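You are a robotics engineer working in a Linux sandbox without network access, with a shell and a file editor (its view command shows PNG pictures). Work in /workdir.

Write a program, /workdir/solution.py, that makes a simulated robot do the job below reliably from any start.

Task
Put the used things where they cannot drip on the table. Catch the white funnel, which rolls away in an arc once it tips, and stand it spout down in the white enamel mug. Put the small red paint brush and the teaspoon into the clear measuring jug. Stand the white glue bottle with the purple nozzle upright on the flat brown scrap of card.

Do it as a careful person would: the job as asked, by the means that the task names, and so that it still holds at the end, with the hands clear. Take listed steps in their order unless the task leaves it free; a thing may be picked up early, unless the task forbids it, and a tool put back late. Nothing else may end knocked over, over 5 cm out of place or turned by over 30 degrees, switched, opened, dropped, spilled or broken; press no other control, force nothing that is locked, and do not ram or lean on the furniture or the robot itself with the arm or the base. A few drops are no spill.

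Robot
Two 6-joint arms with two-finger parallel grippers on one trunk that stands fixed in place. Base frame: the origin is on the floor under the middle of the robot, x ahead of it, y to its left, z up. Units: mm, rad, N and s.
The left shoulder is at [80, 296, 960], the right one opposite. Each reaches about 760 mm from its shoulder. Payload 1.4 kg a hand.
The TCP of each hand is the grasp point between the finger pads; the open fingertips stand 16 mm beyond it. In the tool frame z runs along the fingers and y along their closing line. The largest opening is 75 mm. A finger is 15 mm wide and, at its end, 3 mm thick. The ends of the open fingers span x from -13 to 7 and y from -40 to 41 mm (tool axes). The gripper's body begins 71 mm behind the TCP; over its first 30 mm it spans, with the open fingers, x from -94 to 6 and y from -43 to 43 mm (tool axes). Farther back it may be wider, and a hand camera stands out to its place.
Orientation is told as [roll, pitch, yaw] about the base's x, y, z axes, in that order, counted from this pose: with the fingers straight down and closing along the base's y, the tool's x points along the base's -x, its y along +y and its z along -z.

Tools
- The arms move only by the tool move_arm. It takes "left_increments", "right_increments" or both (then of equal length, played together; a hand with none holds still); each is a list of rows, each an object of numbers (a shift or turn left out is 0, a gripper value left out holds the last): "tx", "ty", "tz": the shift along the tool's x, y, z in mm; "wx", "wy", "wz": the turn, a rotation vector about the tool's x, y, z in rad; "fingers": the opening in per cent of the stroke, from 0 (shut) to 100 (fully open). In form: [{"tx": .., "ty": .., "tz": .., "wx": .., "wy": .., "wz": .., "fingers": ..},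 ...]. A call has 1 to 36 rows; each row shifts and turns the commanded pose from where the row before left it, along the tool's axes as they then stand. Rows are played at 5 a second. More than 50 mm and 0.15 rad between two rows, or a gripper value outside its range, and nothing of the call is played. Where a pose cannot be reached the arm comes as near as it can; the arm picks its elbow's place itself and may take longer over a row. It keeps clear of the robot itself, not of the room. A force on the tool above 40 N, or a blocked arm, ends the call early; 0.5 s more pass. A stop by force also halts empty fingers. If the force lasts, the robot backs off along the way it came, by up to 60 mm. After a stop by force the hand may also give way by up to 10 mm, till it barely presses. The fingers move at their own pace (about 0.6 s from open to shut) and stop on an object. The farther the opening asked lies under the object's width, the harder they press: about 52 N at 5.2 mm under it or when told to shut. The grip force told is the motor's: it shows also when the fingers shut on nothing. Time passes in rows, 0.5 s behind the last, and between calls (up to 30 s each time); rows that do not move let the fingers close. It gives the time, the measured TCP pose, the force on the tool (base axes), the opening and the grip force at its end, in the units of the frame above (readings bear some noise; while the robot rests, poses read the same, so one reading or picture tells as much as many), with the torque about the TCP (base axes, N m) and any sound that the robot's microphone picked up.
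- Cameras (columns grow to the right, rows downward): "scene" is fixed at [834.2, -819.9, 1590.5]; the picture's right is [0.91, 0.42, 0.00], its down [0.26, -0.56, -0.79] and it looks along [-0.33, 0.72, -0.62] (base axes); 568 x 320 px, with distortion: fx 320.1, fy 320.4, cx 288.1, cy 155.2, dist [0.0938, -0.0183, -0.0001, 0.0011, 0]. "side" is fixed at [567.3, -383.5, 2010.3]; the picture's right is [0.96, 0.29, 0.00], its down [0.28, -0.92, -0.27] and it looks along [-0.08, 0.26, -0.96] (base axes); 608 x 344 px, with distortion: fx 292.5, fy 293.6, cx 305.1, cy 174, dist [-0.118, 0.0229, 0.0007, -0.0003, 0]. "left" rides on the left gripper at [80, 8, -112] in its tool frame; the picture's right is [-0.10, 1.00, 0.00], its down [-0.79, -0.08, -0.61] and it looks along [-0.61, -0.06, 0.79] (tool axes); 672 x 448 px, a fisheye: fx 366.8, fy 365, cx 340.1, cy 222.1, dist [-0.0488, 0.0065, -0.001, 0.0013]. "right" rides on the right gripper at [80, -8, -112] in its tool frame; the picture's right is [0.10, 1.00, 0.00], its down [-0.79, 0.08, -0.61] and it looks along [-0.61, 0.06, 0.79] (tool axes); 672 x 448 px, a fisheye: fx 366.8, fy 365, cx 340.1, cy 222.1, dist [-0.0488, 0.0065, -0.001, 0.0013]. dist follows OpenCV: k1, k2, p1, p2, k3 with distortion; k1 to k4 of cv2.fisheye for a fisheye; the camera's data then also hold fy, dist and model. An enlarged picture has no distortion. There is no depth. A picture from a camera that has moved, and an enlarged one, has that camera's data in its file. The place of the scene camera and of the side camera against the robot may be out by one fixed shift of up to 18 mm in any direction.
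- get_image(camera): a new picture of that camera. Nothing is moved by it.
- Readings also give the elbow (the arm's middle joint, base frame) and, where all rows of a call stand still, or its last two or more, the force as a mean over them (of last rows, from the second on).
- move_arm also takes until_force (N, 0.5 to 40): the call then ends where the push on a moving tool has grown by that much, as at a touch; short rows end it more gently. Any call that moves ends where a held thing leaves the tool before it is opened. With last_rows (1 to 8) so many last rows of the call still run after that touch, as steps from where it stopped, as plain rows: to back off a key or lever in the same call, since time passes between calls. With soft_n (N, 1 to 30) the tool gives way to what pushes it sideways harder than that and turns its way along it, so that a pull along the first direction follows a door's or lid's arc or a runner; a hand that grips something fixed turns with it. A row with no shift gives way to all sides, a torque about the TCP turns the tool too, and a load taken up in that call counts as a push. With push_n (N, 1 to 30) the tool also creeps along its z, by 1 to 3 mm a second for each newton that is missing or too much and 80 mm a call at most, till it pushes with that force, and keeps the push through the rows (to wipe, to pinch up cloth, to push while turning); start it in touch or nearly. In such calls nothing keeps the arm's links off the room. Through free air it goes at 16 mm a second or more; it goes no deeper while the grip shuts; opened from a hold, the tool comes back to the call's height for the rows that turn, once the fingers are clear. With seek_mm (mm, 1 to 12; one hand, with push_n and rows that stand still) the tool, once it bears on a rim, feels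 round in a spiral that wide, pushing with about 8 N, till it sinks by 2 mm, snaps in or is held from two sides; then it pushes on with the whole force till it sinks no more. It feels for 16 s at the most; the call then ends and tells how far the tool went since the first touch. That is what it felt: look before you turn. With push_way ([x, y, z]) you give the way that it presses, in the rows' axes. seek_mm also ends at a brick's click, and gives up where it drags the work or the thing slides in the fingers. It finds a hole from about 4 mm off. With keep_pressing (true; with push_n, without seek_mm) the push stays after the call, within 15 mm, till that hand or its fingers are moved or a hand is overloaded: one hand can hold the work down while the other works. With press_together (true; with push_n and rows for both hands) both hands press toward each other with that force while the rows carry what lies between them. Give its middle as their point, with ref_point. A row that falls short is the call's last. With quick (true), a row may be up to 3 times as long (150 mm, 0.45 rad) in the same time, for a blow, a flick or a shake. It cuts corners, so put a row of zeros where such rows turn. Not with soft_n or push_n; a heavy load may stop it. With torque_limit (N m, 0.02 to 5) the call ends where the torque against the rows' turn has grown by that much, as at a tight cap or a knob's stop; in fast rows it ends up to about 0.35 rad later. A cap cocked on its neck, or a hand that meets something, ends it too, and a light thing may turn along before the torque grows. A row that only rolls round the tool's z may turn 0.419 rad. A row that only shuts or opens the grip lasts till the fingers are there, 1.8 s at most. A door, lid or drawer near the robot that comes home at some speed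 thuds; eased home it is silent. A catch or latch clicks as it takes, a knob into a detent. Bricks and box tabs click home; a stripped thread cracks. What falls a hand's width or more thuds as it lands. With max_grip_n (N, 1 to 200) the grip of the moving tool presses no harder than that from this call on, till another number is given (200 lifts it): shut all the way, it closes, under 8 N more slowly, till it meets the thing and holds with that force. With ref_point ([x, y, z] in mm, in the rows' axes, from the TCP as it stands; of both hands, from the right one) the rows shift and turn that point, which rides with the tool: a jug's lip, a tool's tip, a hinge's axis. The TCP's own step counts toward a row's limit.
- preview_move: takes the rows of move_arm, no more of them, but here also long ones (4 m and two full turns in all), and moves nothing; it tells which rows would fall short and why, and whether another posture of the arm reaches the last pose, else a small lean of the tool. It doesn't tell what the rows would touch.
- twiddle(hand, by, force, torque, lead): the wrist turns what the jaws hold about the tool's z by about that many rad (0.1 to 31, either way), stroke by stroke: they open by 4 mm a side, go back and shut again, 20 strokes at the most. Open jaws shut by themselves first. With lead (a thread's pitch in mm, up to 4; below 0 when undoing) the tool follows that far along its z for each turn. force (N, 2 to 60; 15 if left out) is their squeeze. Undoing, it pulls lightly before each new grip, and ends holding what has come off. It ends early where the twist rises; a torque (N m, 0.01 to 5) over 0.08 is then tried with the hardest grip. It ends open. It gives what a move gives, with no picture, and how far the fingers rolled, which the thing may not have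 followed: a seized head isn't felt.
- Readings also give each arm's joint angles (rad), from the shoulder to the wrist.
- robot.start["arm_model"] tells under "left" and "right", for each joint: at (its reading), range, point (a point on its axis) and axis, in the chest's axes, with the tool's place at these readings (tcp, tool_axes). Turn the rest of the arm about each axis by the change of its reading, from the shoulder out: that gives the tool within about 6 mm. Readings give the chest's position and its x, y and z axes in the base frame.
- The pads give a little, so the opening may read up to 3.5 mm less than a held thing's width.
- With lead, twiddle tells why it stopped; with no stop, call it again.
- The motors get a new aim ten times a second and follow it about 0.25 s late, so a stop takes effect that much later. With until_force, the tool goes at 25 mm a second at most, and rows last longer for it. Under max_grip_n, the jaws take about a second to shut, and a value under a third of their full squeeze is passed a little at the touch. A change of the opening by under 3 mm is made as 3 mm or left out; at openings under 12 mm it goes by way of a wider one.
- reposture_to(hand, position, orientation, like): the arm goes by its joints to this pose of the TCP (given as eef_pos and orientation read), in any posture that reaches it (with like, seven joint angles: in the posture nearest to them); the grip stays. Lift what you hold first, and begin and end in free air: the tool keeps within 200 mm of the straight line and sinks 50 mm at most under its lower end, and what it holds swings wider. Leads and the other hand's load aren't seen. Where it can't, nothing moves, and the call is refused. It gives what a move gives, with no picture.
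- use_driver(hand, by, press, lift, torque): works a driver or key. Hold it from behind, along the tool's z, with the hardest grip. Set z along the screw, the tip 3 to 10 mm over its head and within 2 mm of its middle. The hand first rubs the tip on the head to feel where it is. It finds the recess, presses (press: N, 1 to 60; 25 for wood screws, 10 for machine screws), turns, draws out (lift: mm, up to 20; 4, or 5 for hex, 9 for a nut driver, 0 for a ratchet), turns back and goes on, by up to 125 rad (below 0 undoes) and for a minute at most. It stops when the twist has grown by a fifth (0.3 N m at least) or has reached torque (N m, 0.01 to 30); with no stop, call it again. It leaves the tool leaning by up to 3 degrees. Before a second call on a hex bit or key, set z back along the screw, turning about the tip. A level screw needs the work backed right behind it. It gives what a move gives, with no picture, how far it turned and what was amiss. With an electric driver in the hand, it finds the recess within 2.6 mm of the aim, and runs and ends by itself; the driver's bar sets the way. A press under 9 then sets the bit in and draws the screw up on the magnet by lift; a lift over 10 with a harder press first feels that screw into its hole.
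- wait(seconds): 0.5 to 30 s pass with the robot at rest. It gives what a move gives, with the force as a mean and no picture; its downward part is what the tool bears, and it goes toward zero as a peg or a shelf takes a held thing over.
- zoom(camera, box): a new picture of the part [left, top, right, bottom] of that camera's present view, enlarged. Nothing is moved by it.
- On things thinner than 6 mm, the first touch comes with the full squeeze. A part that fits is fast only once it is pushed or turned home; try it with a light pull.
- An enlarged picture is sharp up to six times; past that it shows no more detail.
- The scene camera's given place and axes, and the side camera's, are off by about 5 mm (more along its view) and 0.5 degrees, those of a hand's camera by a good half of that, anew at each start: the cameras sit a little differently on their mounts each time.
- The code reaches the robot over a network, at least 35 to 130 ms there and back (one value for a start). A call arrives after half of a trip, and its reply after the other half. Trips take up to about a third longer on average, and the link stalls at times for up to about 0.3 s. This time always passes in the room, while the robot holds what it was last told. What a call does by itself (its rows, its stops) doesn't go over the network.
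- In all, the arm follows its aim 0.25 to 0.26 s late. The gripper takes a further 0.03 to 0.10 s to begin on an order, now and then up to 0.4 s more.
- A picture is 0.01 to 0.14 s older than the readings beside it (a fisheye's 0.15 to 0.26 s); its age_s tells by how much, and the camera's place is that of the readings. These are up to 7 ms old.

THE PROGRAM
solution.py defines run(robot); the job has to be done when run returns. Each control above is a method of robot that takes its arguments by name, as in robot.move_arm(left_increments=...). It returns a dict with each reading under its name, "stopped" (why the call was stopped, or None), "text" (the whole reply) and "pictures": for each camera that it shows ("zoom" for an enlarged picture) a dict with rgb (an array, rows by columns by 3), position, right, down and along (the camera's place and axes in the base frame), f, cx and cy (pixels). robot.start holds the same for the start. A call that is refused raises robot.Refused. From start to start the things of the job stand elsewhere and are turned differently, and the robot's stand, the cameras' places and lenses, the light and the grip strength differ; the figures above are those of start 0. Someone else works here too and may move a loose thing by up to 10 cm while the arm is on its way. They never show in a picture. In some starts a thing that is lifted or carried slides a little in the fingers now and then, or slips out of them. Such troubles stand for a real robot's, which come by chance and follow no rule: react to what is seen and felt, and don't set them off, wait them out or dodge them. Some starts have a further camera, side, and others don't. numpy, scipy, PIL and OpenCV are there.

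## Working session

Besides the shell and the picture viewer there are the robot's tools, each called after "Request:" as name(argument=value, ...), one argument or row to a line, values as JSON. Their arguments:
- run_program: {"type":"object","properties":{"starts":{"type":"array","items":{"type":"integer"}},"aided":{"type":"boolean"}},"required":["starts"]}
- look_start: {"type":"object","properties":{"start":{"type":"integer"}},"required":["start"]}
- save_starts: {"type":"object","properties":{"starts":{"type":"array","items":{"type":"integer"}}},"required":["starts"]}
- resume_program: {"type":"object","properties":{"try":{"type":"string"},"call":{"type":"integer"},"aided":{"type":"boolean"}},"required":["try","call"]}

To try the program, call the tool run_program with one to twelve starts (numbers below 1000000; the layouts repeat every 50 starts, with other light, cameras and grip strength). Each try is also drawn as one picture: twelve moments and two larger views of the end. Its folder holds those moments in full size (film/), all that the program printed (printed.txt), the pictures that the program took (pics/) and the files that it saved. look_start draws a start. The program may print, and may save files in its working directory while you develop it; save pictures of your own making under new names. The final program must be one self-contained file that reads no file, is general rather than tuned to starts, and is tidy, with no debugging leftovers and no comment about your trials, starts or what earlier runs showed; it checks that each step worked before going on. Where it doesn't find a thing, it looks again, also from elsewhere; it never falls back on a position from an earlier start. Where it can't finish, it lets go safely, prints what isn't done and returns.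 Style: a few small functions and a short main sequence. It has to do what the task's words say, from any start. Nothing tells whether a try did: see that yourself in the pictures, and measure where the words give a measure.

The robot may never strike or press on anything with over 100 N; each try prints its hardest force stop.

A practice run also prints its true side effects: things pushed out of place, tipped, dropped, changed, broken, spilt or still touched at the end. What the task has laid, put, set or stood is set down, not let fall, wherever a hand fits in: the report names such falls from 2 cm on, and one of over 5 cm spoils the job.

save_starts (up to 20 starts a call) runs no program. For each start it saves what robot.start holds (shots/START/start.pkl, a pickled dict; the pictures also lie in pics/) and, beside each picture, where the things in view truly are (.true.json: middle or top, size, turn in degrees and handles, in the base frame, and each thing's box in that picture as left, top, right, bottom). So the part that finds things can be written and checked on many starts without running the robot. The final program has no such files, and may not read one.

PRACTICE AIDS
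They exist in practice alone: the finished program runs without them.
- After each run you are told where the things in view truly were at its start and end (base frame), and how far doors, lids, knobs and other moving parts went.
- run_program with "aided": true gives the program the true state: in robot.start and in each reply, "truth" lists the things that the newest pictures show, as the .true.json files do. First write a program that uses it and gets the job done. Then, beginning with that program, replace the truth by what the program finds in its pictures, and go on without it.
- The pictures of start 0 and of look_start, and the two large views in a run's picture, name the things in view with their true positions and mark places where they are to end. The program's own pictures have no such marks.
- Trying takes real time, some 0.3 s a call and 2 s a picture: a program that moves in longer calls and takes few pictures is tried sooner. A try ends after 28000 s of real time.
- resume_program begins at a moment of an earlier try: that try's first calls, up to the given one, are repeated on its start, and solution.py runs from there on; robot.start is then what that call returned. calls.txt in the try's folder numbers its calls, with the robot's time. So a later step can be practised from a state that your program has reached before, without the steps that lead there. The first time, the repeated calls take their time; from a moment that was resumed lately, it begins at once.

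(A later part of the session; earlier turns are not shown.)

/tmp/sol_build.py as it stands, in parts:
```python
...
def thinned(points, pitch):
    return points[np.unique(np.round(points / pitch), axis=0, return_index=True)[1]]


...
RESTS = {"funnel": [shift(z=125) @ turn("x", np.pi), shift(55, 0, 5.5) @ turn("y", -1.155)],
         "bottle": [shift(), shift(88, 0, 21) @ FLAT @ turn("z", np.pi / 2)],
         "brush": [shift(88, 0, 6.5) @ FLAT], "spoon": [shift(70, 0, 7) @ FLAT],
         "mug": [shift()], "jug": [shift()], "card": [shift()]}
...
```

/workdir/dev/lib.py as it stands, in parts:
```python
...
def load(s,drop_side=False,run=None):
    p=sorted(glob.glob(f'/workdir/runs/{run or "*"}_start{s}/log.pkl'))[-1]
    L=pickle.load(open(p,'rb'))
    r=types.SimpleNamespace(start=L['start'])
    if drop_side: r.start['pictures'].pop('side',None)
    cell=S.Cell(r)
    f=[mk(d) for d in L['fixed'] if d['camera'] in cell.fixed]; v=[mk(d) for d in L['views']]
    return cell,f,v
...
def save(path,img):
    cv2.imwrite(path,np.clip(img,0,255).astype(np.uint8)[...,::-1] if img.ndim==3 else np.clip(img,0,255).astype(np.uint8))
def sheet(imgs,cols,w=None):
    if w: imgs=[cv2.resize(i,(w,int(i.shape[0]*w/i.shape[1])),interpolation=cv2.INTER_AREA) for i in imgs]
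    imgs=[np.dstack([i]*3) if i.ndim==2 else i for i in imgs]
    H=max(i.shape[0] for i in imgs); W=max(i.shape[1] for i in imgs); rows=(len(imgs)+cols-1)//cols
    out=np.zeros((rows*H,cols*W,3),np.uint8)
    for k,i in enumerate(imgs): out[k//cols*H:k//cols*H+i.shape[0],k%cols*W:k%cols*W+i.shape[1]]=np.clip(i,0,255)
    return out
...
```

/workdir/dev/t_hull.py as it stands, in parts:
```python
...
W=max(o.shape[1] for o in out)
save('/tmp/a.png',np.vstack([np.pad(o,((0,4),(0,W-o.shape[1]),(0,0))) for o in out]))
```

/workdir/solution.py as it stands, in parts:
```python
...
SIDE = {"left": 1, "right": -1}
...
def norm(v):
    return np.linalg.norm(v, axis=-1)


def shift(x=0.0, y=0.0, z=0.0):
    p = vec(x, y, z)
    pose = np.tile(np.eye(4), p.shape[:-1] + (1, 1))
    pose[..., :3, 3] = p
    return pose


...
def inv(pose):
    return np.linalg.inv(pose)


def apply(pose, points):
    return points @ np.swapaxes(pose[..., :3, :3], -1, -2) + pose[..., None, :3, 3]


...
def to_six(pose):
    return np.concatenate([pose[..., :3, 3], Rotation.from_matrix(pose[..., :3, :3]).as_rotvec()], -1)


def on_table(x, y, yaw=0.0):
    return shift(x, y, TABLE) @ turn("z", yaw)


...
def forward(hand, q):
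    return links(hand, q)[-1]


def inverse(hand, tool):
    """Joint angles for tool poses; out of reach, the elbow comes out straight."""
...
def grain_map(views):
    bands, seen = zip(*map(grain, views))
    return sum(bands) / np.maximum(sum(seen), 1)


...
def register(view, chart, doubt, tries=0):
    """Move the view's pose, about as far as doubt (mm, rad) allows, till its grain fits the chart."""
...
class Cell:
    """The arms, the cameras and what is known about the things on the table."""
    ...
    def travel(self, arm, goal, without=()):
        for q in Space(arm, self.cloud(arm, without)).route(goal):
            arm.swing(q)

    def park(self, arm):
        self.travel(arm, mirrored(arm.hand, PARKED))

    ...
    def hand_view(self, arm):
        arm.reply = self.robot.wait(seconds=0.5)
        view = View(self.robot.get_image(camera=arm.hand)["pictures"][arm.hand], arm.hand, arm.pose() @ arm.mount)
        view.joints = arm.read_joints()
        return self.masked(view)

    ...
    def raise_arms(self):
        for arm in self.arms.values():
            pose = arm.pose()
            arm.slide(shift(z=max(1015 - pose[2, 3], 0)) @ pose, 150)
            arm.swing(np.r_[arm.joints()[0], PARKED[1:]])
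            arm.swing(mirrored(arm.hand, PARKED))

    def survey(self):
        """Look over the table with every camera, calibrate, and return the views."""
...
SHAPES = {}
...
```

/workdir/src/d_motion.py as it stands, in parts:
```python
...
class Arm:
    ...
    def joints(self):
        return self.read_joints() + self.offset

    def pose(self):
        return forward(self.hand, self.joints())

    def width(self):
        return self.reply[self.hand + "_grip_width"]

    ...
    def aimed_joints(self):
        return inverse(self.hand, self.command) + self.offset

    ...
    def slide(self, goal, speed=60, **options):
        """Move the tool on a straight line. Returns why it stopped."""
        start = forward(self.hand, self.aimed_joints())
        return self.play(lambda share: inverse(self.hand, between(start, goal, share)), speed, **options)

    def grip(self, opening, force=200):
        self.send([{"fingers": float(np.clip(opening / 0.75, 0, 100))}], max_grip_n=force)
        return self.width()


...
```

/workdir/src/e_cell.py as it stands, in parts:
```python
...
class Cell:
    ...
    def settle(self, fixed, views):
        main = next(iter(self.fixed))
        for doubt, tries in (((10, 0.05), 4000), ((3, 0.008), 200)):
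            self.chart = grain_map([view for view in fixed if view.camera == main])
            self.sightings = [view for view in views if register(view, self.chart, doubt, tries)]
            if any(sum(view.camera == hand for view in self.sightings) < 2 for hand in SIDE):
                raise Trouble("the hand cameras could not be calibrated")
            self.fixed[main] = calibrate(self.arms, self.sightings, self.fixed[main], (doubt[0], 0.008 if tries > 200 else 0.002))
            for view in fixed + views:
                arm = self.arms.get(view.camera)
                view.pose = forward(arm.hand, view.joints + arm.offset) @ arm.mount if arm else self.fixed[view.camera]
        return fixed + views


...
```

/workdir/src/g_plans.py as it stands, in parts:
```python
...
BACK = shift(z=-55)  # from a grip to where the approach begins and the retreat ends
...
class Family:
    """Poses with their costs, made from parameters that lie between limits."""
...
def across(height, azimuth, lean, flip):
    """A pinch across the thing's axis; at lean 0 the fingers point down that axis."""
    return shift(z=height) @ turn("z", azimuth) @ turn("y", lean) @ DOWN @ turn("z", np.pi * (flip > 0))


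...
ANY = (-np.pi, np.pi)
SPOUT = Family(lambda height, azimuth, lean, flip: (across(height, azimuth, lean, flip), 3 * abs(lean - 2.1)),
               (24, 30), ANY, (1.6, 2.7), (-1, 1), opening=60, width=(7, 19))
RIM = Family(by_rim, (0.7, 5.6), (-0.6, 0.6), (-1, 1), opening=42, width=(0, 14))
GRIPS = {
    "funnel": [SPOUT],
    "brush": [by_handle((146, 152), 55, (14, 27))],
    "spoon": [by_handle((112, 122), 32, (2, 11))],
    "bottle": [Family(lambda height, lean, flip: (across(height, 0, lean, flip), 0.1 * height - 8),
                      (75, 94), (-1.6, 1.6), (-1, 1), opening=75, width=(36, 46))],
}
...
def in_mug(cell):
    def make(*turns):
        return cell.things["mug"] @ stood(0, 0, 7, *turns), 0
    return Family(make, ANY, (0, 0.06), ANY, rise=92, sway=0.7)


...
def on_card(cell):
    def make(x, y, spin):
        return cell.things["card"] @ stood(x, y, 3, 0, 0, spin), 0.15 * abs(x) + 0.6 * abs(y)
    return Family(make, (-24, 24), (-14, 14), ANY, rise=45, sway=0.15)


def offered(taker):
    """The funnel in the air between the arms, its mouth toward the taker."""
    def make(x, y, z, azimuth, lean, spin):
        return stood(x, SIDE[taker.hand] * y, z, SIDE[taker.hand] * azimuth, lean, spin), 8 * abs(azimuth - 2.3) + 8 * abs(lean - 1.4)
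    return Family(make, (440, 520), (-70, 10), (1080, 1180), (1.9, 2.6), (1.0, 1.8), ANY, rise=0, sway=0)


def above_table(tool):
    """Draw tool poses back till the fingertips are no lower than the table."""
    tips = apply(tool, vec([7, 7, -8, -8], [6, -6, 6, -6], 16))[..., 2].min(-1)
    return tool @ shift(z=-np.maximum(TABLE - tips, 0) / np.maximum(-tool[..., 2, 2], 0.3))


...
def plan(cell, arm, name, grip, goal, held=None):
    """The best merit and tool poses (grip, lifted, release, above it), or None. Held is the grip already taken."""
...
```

```bash
cd /workdir && python - <<'EOF'
p='src/g_plans.py'; s=open(p).read()
s=s.replace('''                      (75, 94), (-1.6, 1.6), (-1, 1), opening=75, width=(36, 46))],''','''                      (75, 94), (-1.6, 1.6), (-1, 1), opening=75, width=(36, 46)),
               Family(lambda azimuth, lean, flip: (across(141, azimuth, lean, flip), 6),
                      ANY, (0.5, 1.6), (-1, 1), opening=70, width=(24, 33))],''')
s=s.replace('''def above_table(tool):''','''def handy(cell, name):
    """Flat on the table, crosswise before the right arm."""
    def make(x, y, yaw):
        bearing, far = np.arctan2(y + 300, x - 60), np.hypot(y + 300, x - 60)
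        return on_table(x, y, yaw) @ shift(z=1) @ RESTS[name][0], 30 * abs(np.cos(yaw - bearing)) + 0.15 * abs(far - 420)
    return Family(make, (420, 520), (-450, 0), ANY, rise=50, sway=0)


def above_table(tool):''')
open(p,'w').write(s)
p='src/d_motion.py'; s=open(p).read()
s=s.replace('''    def grip(self, opening''','''    def reach(self, goal, speed=60):
        """Slide to a pose and take out the error that the joints' friction leaves."""
        stopped = self.slide(goal, speed)
        for _ in range(3):
            error = goal[:3, 3] - self.pose()[:3, 3]
            LOG(self.hand, "reach error", error, np.degrees(norm(to_six(inv(goal) @ self.pose())[3:])).round(1), stopped, self.reply[self.hand + "_force"])
            if stopped or norm(error) < 1.5:
                break
            self.reply = self.robot.wait(seconds=0.5)
        return stopped

    def grip(self, opening''')
open(p,'w').write(s)
EOF
cat > dev/main_aided.py <<'EOF'

import pickle
LOGF=open('log.txt','w')
def LOG(*a): print(*[np.round(x,1) if isinstance(x,np.ndarray) else x for x in a],file=LOGF,flush=True)
NAMES={'funnel':'funnel','mug':'enamel mug','jug':'measuring jug','bottle':'glue bottle','brush':'paint brush','spoon':'teaspoon','card':'scrap card'}
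OFF={'funnel':10,'mug':16,'jug':14.5}
SHOTS=[]
def truth(cell):
    out={}
    for cam in cell.fixed:
        t=cell.robot.get_image(camera=cam)['truth']; t=t['things'] if isinstance(t,dict) else t
        out.update({x['name']:x for x in t})
    return {n:out[k] for n,k in NAMES.items() if k in out}
def look(cell,names,tag,arms=()):
    T=truth(cell)
    for n in names:
        if n in T:
            t=T[n]; y=np.radians(t['yaw']); o=OFF.get(n,0)
            new=on_table(t['centre'][0]-o*np.cos(y),t['centre'][1]-o*np.sin(y),y)@RESTS[n][0]
            if n in cell.things and norm(new[:3,3]-cell.things[n][:3,3])>4: LOG('MOVED',n,new[:3,3]-cell.things[n][:3,3],tag)
            cell.things[n]=new
    vs=[cell.hand_view(a) for a in arms]
    for v in vs:
        if cell.chart is not None:
            p=v.pose.copy(); ok=register(v,cell.chart,(3,0.008),200); d=to_six(inv(p@inv(cell.arms[v.camera].mount))@v.pose@inv(cell.arms[v.camera].mount)); LOG(' reg',tag,v.camera,ok,d[:3],np.degrees(d[3:]))
    for v in vs: v.cues={}
    SHOTS.append(dict(tag=tag,views=[v.__dict__ for v in vs],truth=T,things=dict(cell.things),tools={h:a.pose() for h,a in cell.arms.items()}))
    return T
def show(cell,name,tag):
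    t=truth(cell).get(name)
    LOG(tag,name,t and (t['centre'],t['yaw'],t['tilt'],t['foot_top_z']),'t=%.0f'%cell.arms['right'].reply['t'])
def best_plan(cell,name,options):
    plans=[(p,o) for o in options for p in [plan(cell,o[0],name,o[1],o[2](cell))] if p]
    return max(plans,key=lambda x:x[0][0]) if plans else (None,None)
def still(cell,name): return [n for n in NAMES if n!=name and n not in cell.done]
def pick(cell,arm,name,grip,goal,p,free=True):
    for k in range(3):
        merit,first,lifted,last,hover=p
        LOG('pick',name,arm.hand,round(merit,1),'tool z',first[:3,2].round(2).tolist(),'q',inverse(arm.hand,first))
        arm.grip(grip.opening)
        cell.travel(arm,inverse(arm.hand,first@BACK))
        old=cell.things[name]
        look(cell,still(cell,name)+[name]*free,'pre_'+name,[arm])
        if norm(old[:3,3]-cell.things[name][:3,3])<5: break
        p=plan(cell,arm,name,grip,goal(cell))
    arm.reach(first@shift(z=-20)); arm.reach(first,30); show(cell,name,'at grip')
    look(cell,[],'at_'+name,[arm])
    w=arm.grip(0); LOG('width',w,arm.reply[arm.hand+'_grasp_force'],arm.reply[arm.hand+'_force']); show(cell,name,'gripped')
    arm.held=inv(cell.things[name])@first
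    arm.load=apply(inv(arm.held),thinned(SHAPES[name],11))
    return lifted
def lift(cell,arm,name,lifted):
    LOG('lift',arm.slide(lifted),arm.width()); show(cell,name,'lifted')
    cell.things[name]=arm.pose()@inv(arm.held)
    look(cell,[],'held_'+name,[arm])
def carry(cell,arm,name,grip,goal):
    for k in range(3):
        p=plan(cell,arm,name,grip,goal(cell),arm.held)
        merit,_,_,last,hover=p
        LOG('carry',name,round(merit,1),'tool z',last[:3,2].round(2).tolist(),'thing z',(last@inv(arm.held))[:3,2].round(2).tolist(),(last@inv(arm.held))[:3,3])
        cell.travel(arm,inverse(arm.hand,hover),[name]); show(cell,name,'hover')
        cell.things[name]=arm.pose()@inv(arm.held)
        old=dict(cell.things)
        look(cell,still(cell,name),'hover_'+name,[arm])
        if all(norm(old[n][:3,3]-cell.things[n][:3,3])<5 for n in old): break
    arm.reach(last); cell.things[name]=arm.pose()@inv(arm.held); show(cell,name,'down'); LOG(' width',arm.width())
    look(cell,[],'down_'+name,[arm])
def release(cell,arm,name,grip):
    arm.grip(grip.opening); arm.load=np.zeros((0,3)); show(cell,name,'released')
    LOG(arm.slide(forward(arm.hand,arm.aimed_joints())@BACK)); show(cell,name,'retreated')
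    look(cell,[],'after_'+name,[arm])
def move(cell,name,options):
    p,o=best_plan(cell,name,options)
    if not p or p[0]<0: return False
    arm,grip,goal=o
    lift(cell,arm,name,pick(cell,arm,name,grip,goal,p)); carry(cell,arm,name,grip,goal); release(cell,arm,name,grip)
    return arm
def run(robot):
    cell=Cell(robot); cell.raise_arms(); cell.survey(); cell.fixtures=np.zeros((0,3)); cell.done=[]
    m=next(iter(cell.fixed)); L,R=cell.arms['left'],cell.arms['right']
    cell.chart=grain_map(cell.sightings)
    try:
        look(cell,NAMES,'first')
        goal=lambda c:offered(L)
        lift(cell,R,'funnel',pick(cell,R,'funnel',SPOUT,goal,plan(cell,R,'funnel',SPOUT,goal(cell)))); carry(cell,R,'funnel',SPOUT,goal)
        lifted=pick(cell,L,'funnel',RIM,in_mug,plan(cell,L,'funnel',RIM,in_mug(cell)),False)
        release(cell,R,'funnel',SPOUT); cell.park(R)
        look(cell,[],'held2_funnel',[L])
        carry(cell,L,'funnel',RIM,in_mug); release(cell,L,'funnel',RIM); cell.park(L); cell.done.append('funnel')
        for n in ('brush','spoon'):
            look(cell,still(cell,''),'before_'+n)
            for k in range(3):
                if move(cell,n,[(R,GRIPS[n][0],in_jug)]): break
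                a=move(cell,n,[(a,GRIPS[n][0],lambda c:handy(c,n)) for a in (L,R)])
                if a is L: cell.park(L)
                look(cell,still(cell,''),'again_'+n)
            cell.done.append(n)
        cell.park(R)
        look(cell,still(cell,''),'before_bottle')
        a=move(cell,'bottle',[(L,g,on_card) for g in GRIPS['bottle']]); cell.park(L)
    except Trouble as e:
        print('TROUBLE',e); LOG('TROUBLE',e)
    finally:
        pickle.dump(SHOTS,open('shots.pkl','wb'))
EOF
cat src/*.py dev/main_aided.py > solution.py && python -c "import solution" && rm -f log.txt
```

```text
(no output)
```

Request:
run_program(
  starts=[0],
  aided=true,
)

```text
start 0: the program ran to its end; ended at 353 s after 350 calls; force stops 0; side effects: none; picture: runs/012_start0/film.png
truly, at the start (base frame, mm): funnel middle [595.0, -95.0, 942.0], turned -54.0 degrees; enamel mug middle [624.0, 219.0, 920.0], turned 32.0 degrees; paint brush middle [488.0, -423.0, 887.0], turned 99.0 degrees; measuring jug middle [689.0, -387.0, 952.0], turned -26.0 degrees; teaspoon middle [414.0, -131.0, 887.0], turned 118.0 degrees; glue bottle middle [436.0, 322.0, 967.0], turned -177.0 degrees; scrap card middle [729.0, 40.0, 881.0], turned -90.0 degrees; sanding block middle [480.0, -700.0, 895.0], turned -90.0 degrees
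truly, at the end (base frame, mm): funnel middle [618.0, 225.0, 945.0], turned 88.0 degrees; enamel mug middle [624.0, 219.0, 920.0], turned 32.0 degrees; paint brush middle [700.0, -390.0, 967.0], turned 156.0 degrees; measuring jug middle [689.0, -388.0, 952.0], turned -26.0 degrees; teaspoon middle [414.0, -131.0, 887.0], turned 119.0 degrees; glue bottle middle [731.0, 45.0, 970.0], turned 153.0 degrees; scrap card middle [729.0, 40.0, 881.0], turned -90.0 degrees
truly, parts that move: cooler latch turns from 0 (shut) to 90 (open) degrees: -0 at the start, -0 to -0 on the way, -0 at the end; tool case clasp turns from 0 (shut) to 75 (open) degrees: 0 at the start, 0 to 0 on the way, 0 at the end; tool case lid turns from 0 (shut) to 105 (open) degrees: -0 at the start, -0 to -0 on the way, -0 at the end; plain end carrying handle turns from 0 (shut) to 168 (open) degrees: -0 at the start, -0 to -0 on the way, -0 at the end; cooler lid turns from 0 (shut) to 100 (open) degrees: -0 at the start, -0 to -0 on the way, -0 at the end; drain end carrying handle turns from 0 (shut) to 168 (open) degrees: -0 at the start, -0 to -0 on the way, -0 at the end
```

```bash
cd /workdir && cat runs/012_start0/log.txt
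```

```text
pick funnel right 32.0 tool z [0.86, 0.07, -0.5] q [ 0.5  0.5  1.5  0.1 -0.3  0.2]
 reg pre_funnel right True [ 3.3 -1.1  0.4] [ 0.2  0.2 -0.3]
right reach error [ 4.3 -0.3 -2. ] 0.6 None [-5.4, -2.7, -0.5]
right reach error [ 4.3 -0.3 -2.1] 0.6 None [-4.1, -1.6, 0.3]
right reach error [ 4.2 -0.3 -2.2] 0.5 None [-4.8, -2.1, -1.4]
right reach error [ 4.4  0.6 -1.2] 0.6 None [-4.4, -1.7, -0.8]
right reach error [ 4.4  0.6 -1.3] 0.6 None [-5.1, -1.4, -0.3]
right reach error [ 4.3  0.6 -1.4] 0.6 None [-4.0, -1.9, -0.9]
at grip funnel ([595.0, -95.0, 942.0], -54.0, 0, [880.0, 1005.0]) t=107
 reg at_funnel right False [-0.  0.  0.] [0. 0. 0.]
width 16.5 52.5 [-5.1, -2.5, 0.7]
gripped funnel ([596.0, -96.0, 943.0], -54.0, 0, [880.0, 1006.0]) t=110
lift None 16.5
lifted funnel ([586.0, -101.0, 977.0], -54.0, 1, [913.0, 1041.0]) t=112
 reg held_funnel right True [ 4.4 -0.3  0.9] [ 0.1  0.4 -0.2]
carry funnel 32.0 tool z [0.29, 0.96, -0.04] thing z [-0.66, 0.73, 0.17] [ 466.6   10.  1123. ]
hover funnel ([434.0, 57.0, 1114.0], 64.0, 99, [1022.0, 1207.0]) t=120
 reg hover_funnel right True [-1.5 -4.4 -1.3] [ 0.8 -0.   0.2]
right reach error [-1.6 -1.7  3.7] 0.5 None [2.9, 2.4, -0.3]
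right reach error [-1.6 -1.6  3.7] 0.5 None [3.4, 1.6, -0.5]
right reach error [-1.6 -1.6  3.7] 0.5 None [2.6, 2.1, 0.1]
down funnel ([434.0, 56.0, 1114.0], 64.0, 99, [1022.0, 1207.0]) t=127
 width 16.5
 reg down_funnel right True [-1.5 -3.9 -1.5] [ 0.7 -0.1  0.1]
pick funnel left 20.3 tool z [0.87, -0.47, 0.11] q [-0.9 -0.4  2.6 -0.7  0.4  0.7]
 reg pre_funnel left False [-0. -0. -0.] [ 0. -0.  0.]
left reach error [ 4.5 -0.5  4.4] 1.3 None [-3.0, 1.5, -0.9]
left reach error [ 4.4 -0.6  4.2] 1.3 None [-2.8, 1.6, -1.0]
left reach error [ 4.4 -0.6  4.1] 1.2 None [-1.7, 0.6, 0.1]
left reach error [ 3.5 -0.9  3.7] 1.3 None [-3.3, 1.2, -1.1]
left reach error [ 3.4 -0.9  3.6] 1.3 None [-2.0, 1.8, -1.3]
left reach error [ 3.4 -1.   3.5] 1.3 None [-3.0, 1.1, -0.5]
at grip funnel ([433.0, 56.0, 1114.0], 64.0, 99, [1022.0, 1207.0]) t=128
 reg at_funnel left False [0. 0. 0.] [-0.  0. -0.]
width 5.7 52.0 [-1.1, 0.3, -0.4]
gripped funnel ([433.0, 55.0, 1117.0], 66.0, 101, [1021.0, 1214.0]) t=128
released funnel ([432.0, 68.0, 1121.0], 65.0, 95, [1030.0, 1211.0]) t=153
None
retreated funnel ([432.0, 69.0, 1121.0], 65.0, 95, [1030.0, 1211.0]) t=156
 reg after_funnel right True [-0.6 -3.3 -1.4] [ 0.6 -0.   0.1]
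 reg held2_funnel left False [-0. -0.  0.] [ 0. -0.  0.]
carry funnel 32.0 tool z [0.44, -0.15, -0.89] thing z [-0.03, 0.01, 1.0] [610.4 210.5 887. ]
hover funnel ([619.0, 224.0, 1045.0], 87.0, 163, [968.0, 1122.0]) t=163
 reg hover_funnel left True [-0.5 -0.8  0.6] [0.1 0.  0.1]
left reach error [1.3 0.9 4.6] 1.0 None [5.3, -1.3, 0.8]
left reach error [1.4 0.8 4.7] 1.0 None [5.1, -1.9, 2.5]
left reach error [1.4 0.8 4.7] 1.0 None [4.8, -1.6, 2.5]
down funnel ([621.0, 224.0, 946.0], 87.0, 163, [869.0, 1023.0]) t=163
 width 5.1
 reg down_funnel left True [-0.5 -1.5  0.6] [0.1 0.  0. ]
released funnel ([618.0, 225.0, 945.0], 88.0, 160, [866.0, 1024.0]) t=163
None
retreated funnel ([618.0, 225.0, 945.0], 88.0, 160, [866.0, 1024.0]) t=163
 reg after_funnel left True [-0.3 -1.4  0.2] [ 0.1 -0.   0.1]
pick brush right 23.5 tool z [0.13, -0.08, -0.99] q [-0.5  0.8  1.   1.2 -0.   0.9]
 reg pre_brush right True [ 0.3  4.8 -0.3] [-0.4  0.1 -0.1]
right reach error [ 0.7 -1.8 -6.1] 0.7 None [2.6, -0.4, 1.9]
right reach error [ 0.7 -1.7 -6. ] 0.7 None [1.4, -0.8, 2.2]
right reach error [ 0.8 -1.7 -5.9] 0.7 None [1.5, 0.9, 1.6]
right reach error [ 0.3 -1.5 -6. ] 0.7 None [-4.7, 2.6, 0.9]
right reach error [ 0.4 -1.6 -6. ] 0.7 None [-0.8, -0.3, 1.5]
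right reach error [ 0.4 -1.6 -5.9] 0.7 None [-1.1, 0.5, 1.1]
at grip brush ([488.0, -423.0, 887.0], 99.0, 0, [880.0, 893.0]) t=211
 reg at_brush right True [ 0.2  5.  -0.9] [-0.3  0.1 -0.1]
width 24.0 52.2 [-2.2, 2.4, 0.6]
gripped brush ([491.0, -422.0, 887.0], 106.0, 0, [880.0, 893.0]) t=214
lift None 23.7
lifted brush ([478.0, -421.0, 920.0], 105.0, 2, [911.0, 929.0]) t=216
 reg held_brush right True [1.1 5.1 0.6] [-0.3  0.2 -0.1]
carry brush 29.2 tool z [0.92, -0.35, -0.18] thing z [0.25, -0.13, 0.96] [ 656.7 -368.4  893.5]
hover brush ([686.0, -385.0, 1124.0], 159.0, 74, [1037.0, 1211.0]) t=226
 reg hover_brush right False [-0. -0. -0.] [ 0.  0. -0.]
right reach error [ 2.7  1.1 -1.5] 0.7 None [1.7, -0.2, 1.9]
right reach error [ 2.7  1.  -1.5] 0.7 None [0.1, 0.6, 1.5]
right reach error [ 2.7  1.  -1.5] 0.6 None [0.5, -0.8, 1.0]
down brush ([690.0, -385.0, 970.0], 155.0, 76, [883.0, 1058.0]) t=236
 width 23.7
 reg down_brush right False [-0.  0.  0.] [0. 0. 0.]
released brush ([701.0, -390.0, 967.0], 157.0, 69, [882.0, 1052.0]) t=239
None
retreated brush ([700.0, -390.0, 967.0], 156.0, 69, [882.0, 1051.0]) t=241
 reg after_brush right False [-0.  0.  0.] [-0. -0.  0.]
pick spoon right 7.8 tool z [-0.11, 0.38, -0.92] q [0.  0.7 1.4 1.2 0.4 1.1]
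 reg pre_spoon right True [-3.6  5.4 -1.8] [-0.4 -0.1  0.1]
right reach error [-0.2  3.3 -2.1] 0.8 None [1.6, -0.9, 1.2]
right reach error [-0.1  3.3 -2.1] 0.8 None [0.9, -0.6, 2.5]
right reach error [-0.1  3.2 -2.1] 0.8 None [1.4, -1.0, 0.2]
right reach error [-1.8  2.6 -4.4] 1.2 None [-0.9, -0.4, 0.8]
right reach error [-1.8  2.6 -4.4] 1.1 None [0.4, -1.1, 1.0]
right reach error [-1.7  2.6 -4.3] 1.1 None [0.2, 0.1, 2.1]
at grip spoon ([414.0, -131.0, 887.0], 118.0, 0, [880.0, 894.0]) t=263
 reg at_spoon right True [-3.1  4.6 -1.8] [-0.3 -0.1  0.1]
width 0.0 39.7 [0.2, 0.1, 1.5]
gripped spoon ([415.0, -130.0, 887.0], 119.0, 5, [879.0, 895.0]) t=266
lift None 0.0
lifted spoon ([414.0, -131.0, 887.0], 119.0, 0, [880.0, 894.0]) t=269
 reg held_spoon right True [-3.8  5.  -1.6] [-0.3 -0.1  0.1]
carry spoon 16.2 tool z [0.88, 0.0, -0.48] thing z [0.11, -0.01, 0.99] [ 635.4 -382.8  908.2]
hover spoon ([414.0, -131.0, 887.0], 119.0, 0, [880.0, 894.0]) t=278
 reg hover_spoon right False [ 0. -0.  0.] [-0. -0.  0.]
right reach error [ 2.5  2.6 -4.6] 0.6 None [-9.4, 1.4, -3.5]
right reach error [ 2.3  2.1 -3.4] 0.5 None [-5.0, 0.4, -1.9]
right reach error [ 2.3  2.  -3.5] 0.5 None [-5.5, 0.7, -1.4]
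down spoon ([414.0, -131.0, 887.0], 119.0, 0, [880.0, 894.0]) t=288
 width 0.0
 reg down_spoon right True [ 2.6 -0.1  0. ] [-0.   0.3  0.2]
released spoon ([414.0, -131.0, 887.0], 119.0, 0, [880.0, 894.0]) t=291
None
retreated spoon ([414.0, -131.0, 887.0], 119.0, 0, [880.0, 894.0]) t=293
 reg after_spoon right True [2.7 1.4 0.2] [-0.2  0.3  0.2]
pick bottle left 29.8 tool z [0.95, 0.05, -0.3] q [ 0.1 -0.3  2.6 -0.5 -0.   0. ]
 reg pre_bottle left False [ 0. -0.  0.] [ 0. -0.  0.]
left reach error [4.7 0.4 4.6] 0.7 None [-2.4, 1.0, 0.5]
left reach error [4.7 0.4 4.5] 0.7 None [-3.5, 0.2, -0.6]
left reach error [4.6 0.4 4.4] 0.7 None [-3.3, 0.8, -0.5]
left reach error [ 4.9 -0.1  3.8] 0.6 None [-6.8, -0.6, -0.7]
left reach error [4.7 0.3 4.2] 0.7 None [-3.5, 1.2, -0.5]
left reach error [4.6 0.3 4.1] 0.7 None [-3.4, 0.2, -0.1]
at grip bottle ([436.0, 322.0, 967.0], -177.0, 0, [880.0, 1055.0]) t=299
 reg at_bottle left False [-0.  0.  0.] [0. 0. 0.]
width 40.8 52.1 [-3.6, 0.0, 0.4]
gripped bottle ([436.0, 325.0, 968.0], -177.0, 1, [880.0, 1056.0]) t=299
lift None 40.8
lifted bottle ([417.0, 323.0, 992.0], -177.0, 5, [902.0, 1083.0]) t=299
 reg held_bottle left False [ 0. -0.  0.] [ 0.  0. -0.]
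carry bottle 31.9 tool z [0.85, -0.43, -0.3] thing z [0.0, -0.0, 1.0] [729.  40. 883.]
hover bottle ([722.0, 48.0, 977.0], 153.0, 8, [886.0, 1069.0]) t=299
 reg hover_bottle left False [-0.  0.  0.] [0. 0. 0.]
left reach error [ -2.3  -0.4 -10.2] 1.3 None [5.4, -1.8, 3.0]
left reach error [ -2.3  -0.4 -10.2] 1.3 None [4.7, -1.5, 2.3]
left reach error [ -2.3  -0.4 -10.2] 1.3 None [5.1, -2.5, 2.2]
down bottle ([733.0, 43.0, 971.0], 153.0, 2, [882.0, 1060.0]) t=299
 width 40.8
 reg down_bottle left False [ 0. -0. -0.] [ 0.  0. -0.]
released bottle ([731.0, 45.0, 970.0], 153.0, 0, [883.0, 1058.0]) t=299
None
retreated bottle ([731.0, 45.0, 970.0], 153.0, 0, [883.0, 1058.0]) t=299
 reg after_bottle left False [-0. -0.  0.] [ 0. -0. -0.]
```

View /workdir/runs/012_start0/film.png

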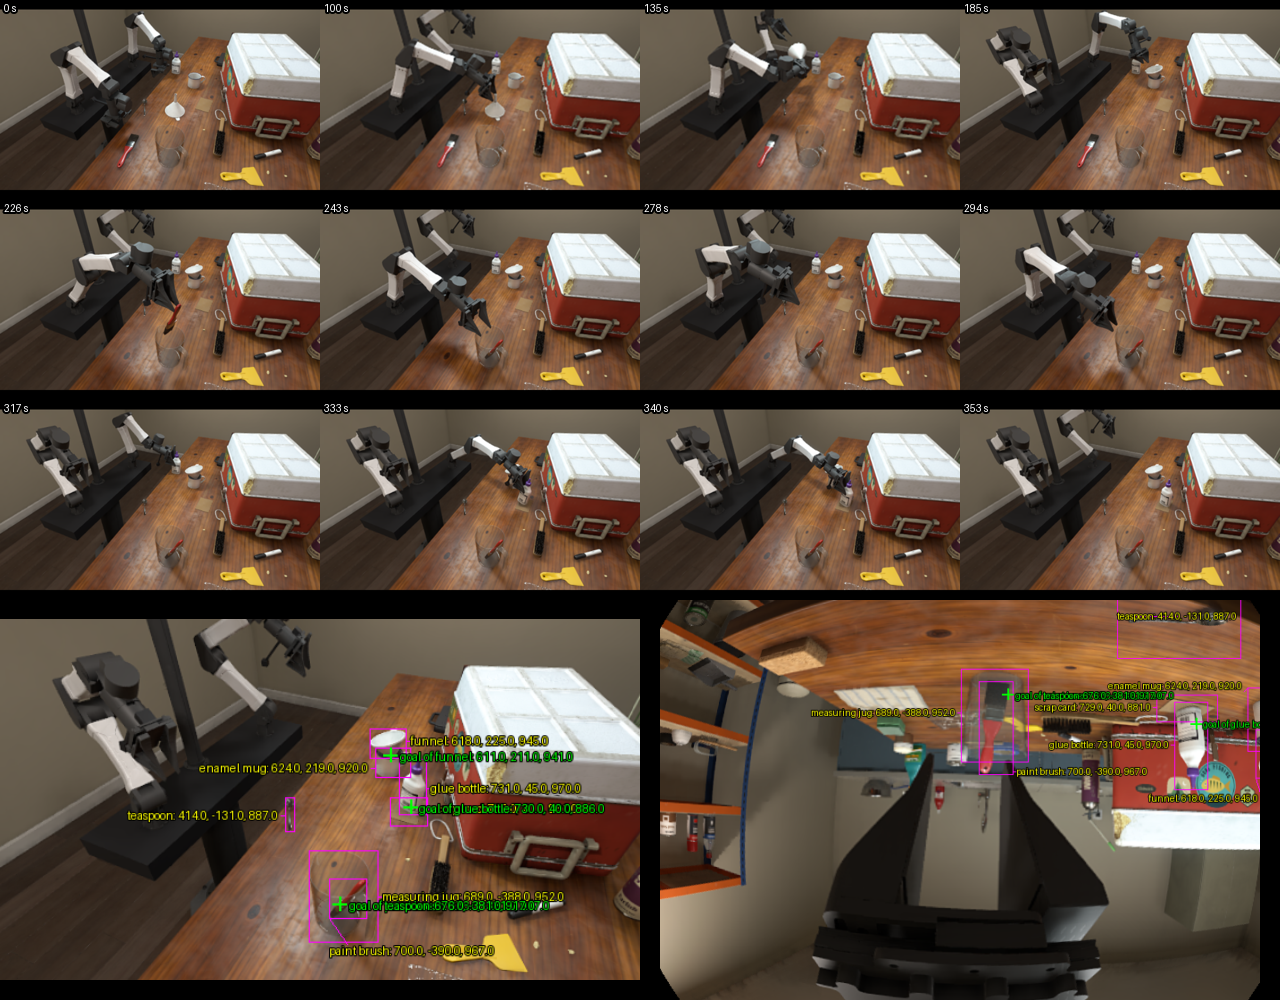

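```bash
cd /workdir && cat > dev/t_shots.py <<'EOF'
from lib import *
S_=pickle.load(open(sys.argv[1]+'/shots.pkl','rb')); pat=sys.argv[2].split(',') if len(sys.argv)>2 else ['']
out=[]
for sh in S_:
    if not any(p in sh['tag'] for p in pat): continue
    for d in sh['views']:
        im=np.ascontiguousarray(d['rgb'][30:520,130:850]); cv2.putText(im,sh['tag']+' '+d['camera'],(5,25),0,0.9,(0,255,0),2); out.append(im)
save('/tmp/a.png',sheet(out,int(sys.argv[3]) if len(sys.argv)>3 else 4,int(sys.argv[4]) if len(sys.argv)>4 else 480))
EOF
cd dev && python t_shots.py ../runs/012_start0 "" 6 330
```

```text
(no output)
```

View /tmp/a.png

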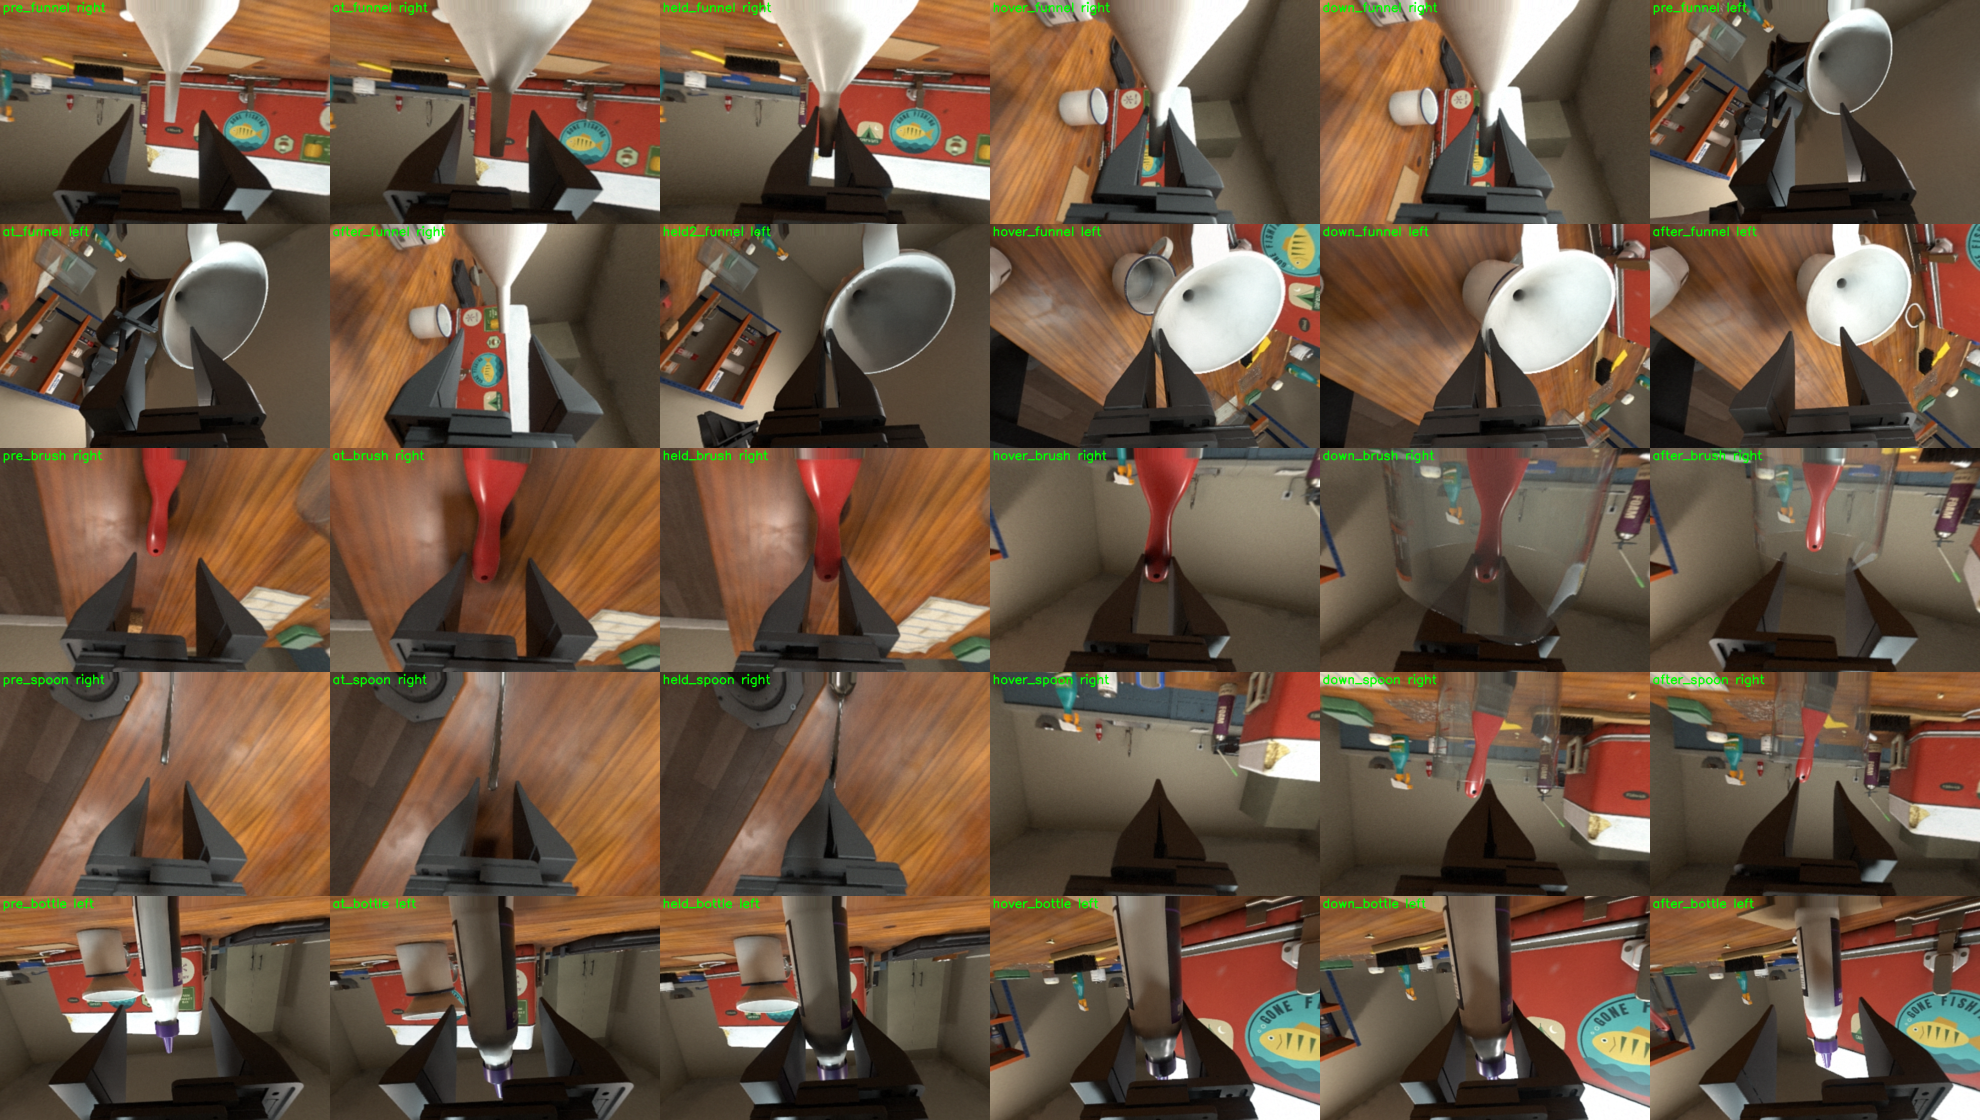

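```bash
cd /workdir && python - <<'EOF'
p='src/d_motion.py'; s=open(p).read()
a=s.index('    def reach(self'); b=s.index('    def grip(self')
s=s[:a]+'''    def reach(self, goal, speed=60, nudges=4):
        """Slide to a pose, then take out the error that friction and load leave."""
        for _ in range(1 + nudges):
            aim = self.aimed_joints() + inverse(self.hand, goal) - self.joints()
            stopped = self.slide(forward(self.hand, aim), speed)
            error = to_six(inv(self.pose()) @ goal)
            LOG(self.hand, "  reach error", goal[:3, 3] - self.pose()[:3, 3], np.degrees(norm(error[3:])).round(1), stopped, self.reply[self.hand + "_force"], 'bias', np.degrees(self.aimed_joints() - self.joints()))
            if stopped or (norm(error[:3]) < 1.5 and norm(error[3:]) < 0.02):
                break
        return stopped

'''+s[b:]
open(p,'w').write(s)
p='src/e_cell.py'; s=open(p).read()
s=s.replace('''            for view in fixed + views:
''','''            self.fixes = [(view.camera, view.joints, view.pose.copy()) for view in self.sightings]
            for view in fixed + views:
''')
s=s.replace('''        return fixed + views
''','''        self.chart = grain_map([view for view in fixed if view.camera == main])
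        return fixed + views
''')
open(p,'w').write(s)
p='dev/main_aided.py'; s=open(p).read()
s=s.replace("    cell.chart=grain_map(cell.sightings)\n","")
s=s.replace("cell.survey();","SV=cell.survey();")
s=s.replace("    try:\n        look(cell,NAMES,'first')","""    for v in SV:
        v.cues={}
        if v.camera in SIDE:
            v.ok=register(v,cell.chart,(3,0.008),0); v.cues={}
    SHOTS.append(dict(tag='survey',views=[v.__dict__ for v in SV],arms={h:(a.offset,a.mount,a.given_mount) for h,a in cell.arms.items()}))
    try:
        look(cell,NAMES,'first')""")
s=s.replace("ok=register(v,cell.chart,(3,0.008),200);","ok=v.ok=register(v,cell.chart,(5,0.015),600); v.bias=cell.arms[v.camera].aimed_joints()-cell.arms[v.camera].joints();")
s=s.replace("arm.reach(first@shift(z=-20)); arm.reach(first,30);","arm.reach(first@shift(z=-20),60,1); arm.reach(first,30);")
s=s.replace("arm.held=inv(cell.things[name])@first","arm.held=inv(cell.things[name])@arm.pose()")
s=s.replace("LOG('lift',arm.slide(lifted),arm.width());","LOG('lift',arm.reach(lifted,60,1),arm.width());")
s=s.replace("cell.travel(arm,inverse(arm.hand,hover),[name]); show(cell,name,'hover')","cell.travel(arm,inverse(arm.hand,hover),[name]); arm.reach(hover,60,1); show(cell,name,'hover'); LOG('  expected',(arm.pose()@inv(arm.held)@shift(z=87.5))[:3,3])")
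open(p,'w').write(s)
p='src/g_plans.py'; s=open(p).read()
s=s.replace("rise=45, sway=0.15","rise=70, sway=0.1")
open(p,'w').write(s)
EOF
cat src/*.py dev/main_aided.py > solution.py
```

```text
(no output)
```

Request:
run_program(
  starts=[0,5,10,23],
  aided=true,
)

```text
start 0: the program ran to its end; ended at 364 s after 350 calls; force stops 0; side effects: none; picture: runs/013_start0/film.png
truly, at the start (base frame, mm): funnel middle [595.0, -95.0, 942.0], turned -54.0 degrees; enamel mug middle [624.0, 219.0, 920.0], turned 32.0 degrees; paint brush middle [488.0, -423.0, 887.0], turned 99.0 degrees; measuring jug middle [689.0, -387.0, 952.0], turned -26.0 degrees; teaspoon middle [414.0, -131.0, 887.0], turned 118.0 degrees; glue bottle middle [436.0, 322.0, 967.0], turned -177.0 degrees; scrap card middle [729.0, 40.0, 881.0], turned -90.0 degrees; sanding block middle [480.0, -700.0, 895.0], turned -90.0 degrees
truly, at the end (base frame, mm): funnel middle [620.0, 218.0, 946.0], turned 68.0 degrees; enamel mug middle [622.0, 219.0, 920.0], turned 32.0 degrees; paint brush middle [714.0, -392.0, 971.0], turned 151.0 degrees; measuring jug middle [689.0, -386.0, 952.0], turned -25.0 degrees; teaspoon middle [664.0, -360.0, 944.0], turned -38.0 degrees; glue bottle middle [734.0, 39.0, 970.0], turned 164.0 degrees; scrap card middle [729.0, 40.0, 881.0], turned -90.0 degrees
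truly, parts that move: cooler latch turns from 0 (shut) to 90 (open) degrees: -0 at the start, -0 to -0 on the way, -0 at the end; tool case clasp turns from 0 (shut) to 75 (open) degrees: 0 at the start, 0 to 0 on the way, 0 at the end; tool case lid turns from 0 (shut) to 105 (open) degrees: -0 at the start, -0 to -0 on the way, -0 at the end; plain end carrying handle turns from 0 (shut) to 168 (open) degrees: -0 at the start, -0 to -0 on the way, -0 at the end; cooler lid turns from 0 (shut) to 100 (open) degrees: -0 at the start, -0 to -0 on the way, -0 at the end; drain end carrying handle turns from 0 (shut) to 168 (open) degrees: -0 at the start, -0 to -0 on the way, -0 at the end

start 5: the program ran to its end; ended at 337 s after 345 calls; force stops 0; side effects: none; picture: runs/013_start5/film.png
truly, at the start (base frame, mm): funnel middle [561.0, -112.0, 942.0], turned -82.0 degrees; enamel mug middle [402.0, 225.0, 920.0], turned 180.0 degrees; paint brush middle [418.0, -468.0, 887.0], turned -97.0 degrees; measuring jug middle [590.0, -413.0, 952.0], turned -16.0 degrees; teaspoon middle [403.0, -59.0, 887.0], turned -47.0 degrees; glue bottle middle [500.0, 336.0, 967.0], turned 69.0 degrees; scrap card middle [679.0, 90.0, 881.0], turned -90.0 degrees; sanding block middle [430.0, -650.0, 895.0], turned -90.0 degrees
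truly, at the end (base frame, mm): funnel middle [428.0, 208.0, 946.0], turned -79.0 degrees; enamel mug middle [402.0, 225.0, 920.0], turned 180.0 degrees; paint brush middle [614.0, -397.0, 971.0], turned -174.0 degrees; measuring jug middle [589.0, -415.0, 952.0], turned -18.0 degrees; teaspoon middle [590.0, -418.0, 945.0], turned 150.0 degrees; glue bottle middle [683.0, 90.0, 970.0], turned 92.0 degrees; scrap card middle [679.0, 90.0, 881.0], turned -90.0 degrees; sanding block middle [430.0, -650.0, 895.0], turned -90.0 degrees
truly, parts that move: cooler latch turns from 0 (shut) to 90 (open) degrees: -0 at the start, -0 to -0 on the way, -0 at the end; tool case clasp turns from 0 (shut) to 75 (open) degrees: 0 at the start, 0 to 0 on the way, 0 at the end; tool case lid turns from 0 (shut) to 105 (open) degrees: -0 at the start, -0 to -0 on the way, -0 at the end; plain end carrying handle turns from 0 (shut) to 168 (open) degrees: -0 at the start, -0 to -0 on the way, -0 at the end; cooler lid turns from 0 (shut) to 100 (open) degrees: -0 at the start, -0 to -0 on the way, -0 at the end; drain end carrying handle turns from 0 (shut) to 168 (open) degrees: -0 at the start, -0 to -0 on the way, -0 at the end

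start 10: the program ran to its end; ended at 341 s after 356 calls; force stops 0; side effects: none; picture: runs/013_start10/film.png
truly, at the start (base frame, mm): funnel middle [486.0, 3.0, 942.0], turned 49.0 degrees; enamel mug middle [613.0, 222.0, 920.0], turned 18.0 degrees; paint brush middle [454.0, -468.0, 887.0], turned -108.0 degrees; measuring jug middle [694.0, -340.0, 952.0], turned -176.0 degrees; teaspoon middle [479.0, -172.0, 887.0], turned -171.0 degrees; glue bottle middle [475.0, 204.0, 967.0], turned 129.0 degrees; scrap card middle [729.0, 40.0, 881.0], turned -90.0 degrees; sanding block middle [480.0, -700.0, 895.0], turned -90.0 degrees
truly, at the end (base frame, mm): funnel middle [606.0, 232.0, 946.0], turned 48.0 degrees; enamel mug middle [613.0, 222.0, 920.0], turned 18.0 degrees; paint brush middle [725.0, -339.0, 958.0], turned -167.0 degrees; measuring jug middle [697.0, -339.0, 952.0], turned -173.0 degrees; teaspoon middle [723.0, -321.0, 935.0], turned 167.0 degrees; glue bottle middle [727.0, 38.0, 970.0], turned 150.0 degrees; scrap card middle [729.0, 40.0, 881.0], turned -90.0 degrees
truly, parts that move: cooler latch turns from 0 (shut) to 90 (open) degrees: -0 at the start, -0 to -0 on the way, -0 at the end; tool case clasp turns from 0 (shut) to 75 (open) degrees: 0 at the start, 0 to 0 on the way, 0 at the end; tool case lid turns from 0 (shut) to 105 (open) degrees: -0 at the start, -0 to -0 on the way, -0 at the end; plain end carrying handle turns from 0 (shut) to 168 (open) degrees: -0 at the start, -0 to -0 on the way, -0 at the end; cooler lid turns from 0 (shut) to 100 (open) degrees: -0 at the start, -0 to -0 on the way, -0 at the end; drain end carrying handle turns from 0 (shut) to 168 (open) degrees: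 -0 at the start, -0 to -0 on the way, -0 at the end

start 23: the program ran to its end; ended at 370 s after 406 calls; force stops 0; side effects: none; picture: runs/013_start23/film.png
truly, at the start (base frame, mm): funnel middle [575.0, -95.0, 942.0], turned -103.0 degrees; enamel mug middle [608.0, 300.0, 920.0], turned -97.0 degrees; paint brush middle [442.0, -420.0, 887.0], turned -66.0 degrees; measuring jug middle [676.0, -268.0, 952.0], turned -178.0 degrees; teaspoon middle [481.0, -233.0, 887.0], turned 173.0 degrees; glue bottle middle [476.0, 222.0, 967.0], turned 70.0 degrees; scrap card middle [729.0, 90.0, 881.0], turned -90.0 degrees; sanding block middle [480.0, -650.0, 895.0], turned -90.0 degrees
truly, at the end (base frame, mm): funnel middle [625.0, 313.0, 946.0], turned -7.0 degrees; enamel mug middle [610.0, 301.0, 920.0], turned -98.0 degrees; paint brush middle [430.0, -419.0, 887.0], turned -68.0 degrees; measuring jug middle [686.0, -271.0, 952.0], turned 177.0 degrees; teaspoon middle [711.0, -285.0, 935.0], turned -166.0 degrees; glue bottle middle [738.0, 84.0, 970.0], turned 135.0 degrees; scrap card middle [729.0, 90.0, 881.0], turned -90.0 degrees; sanding block middle [480.0, -650.0, 895.0], turned -90.0 degrees
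truly, parts that move: cooler latch turns from 0 (shut) to 90 (open) degrees: -0 at the start, -0 to -0 on the way, -0 at the end; tool case clasp turns from 0 (shut) to 75 (open) degrees: 0 at the start, 0 to 0 on the way, 0 at the end; plain end carrying handle turns from 0 (shut) to 168 (open) degrees: -0 at the start, -0 to -0 on the way, -0 at the end; tool case lid turns from 0 (shut) to 105 (open) degrees: -0 at the start, -0 to -0 on the way, -0 at the end; cooler lid turns from 0 (shut) to 100 (open) degrees: -0 at the start, -0 to -0 on the way, -0 at the end; drain end carrying handle turns from 0 (shut) to 168 (open) degrees: -0 at the start, -0 to -0 on the way, -0 at the end
```

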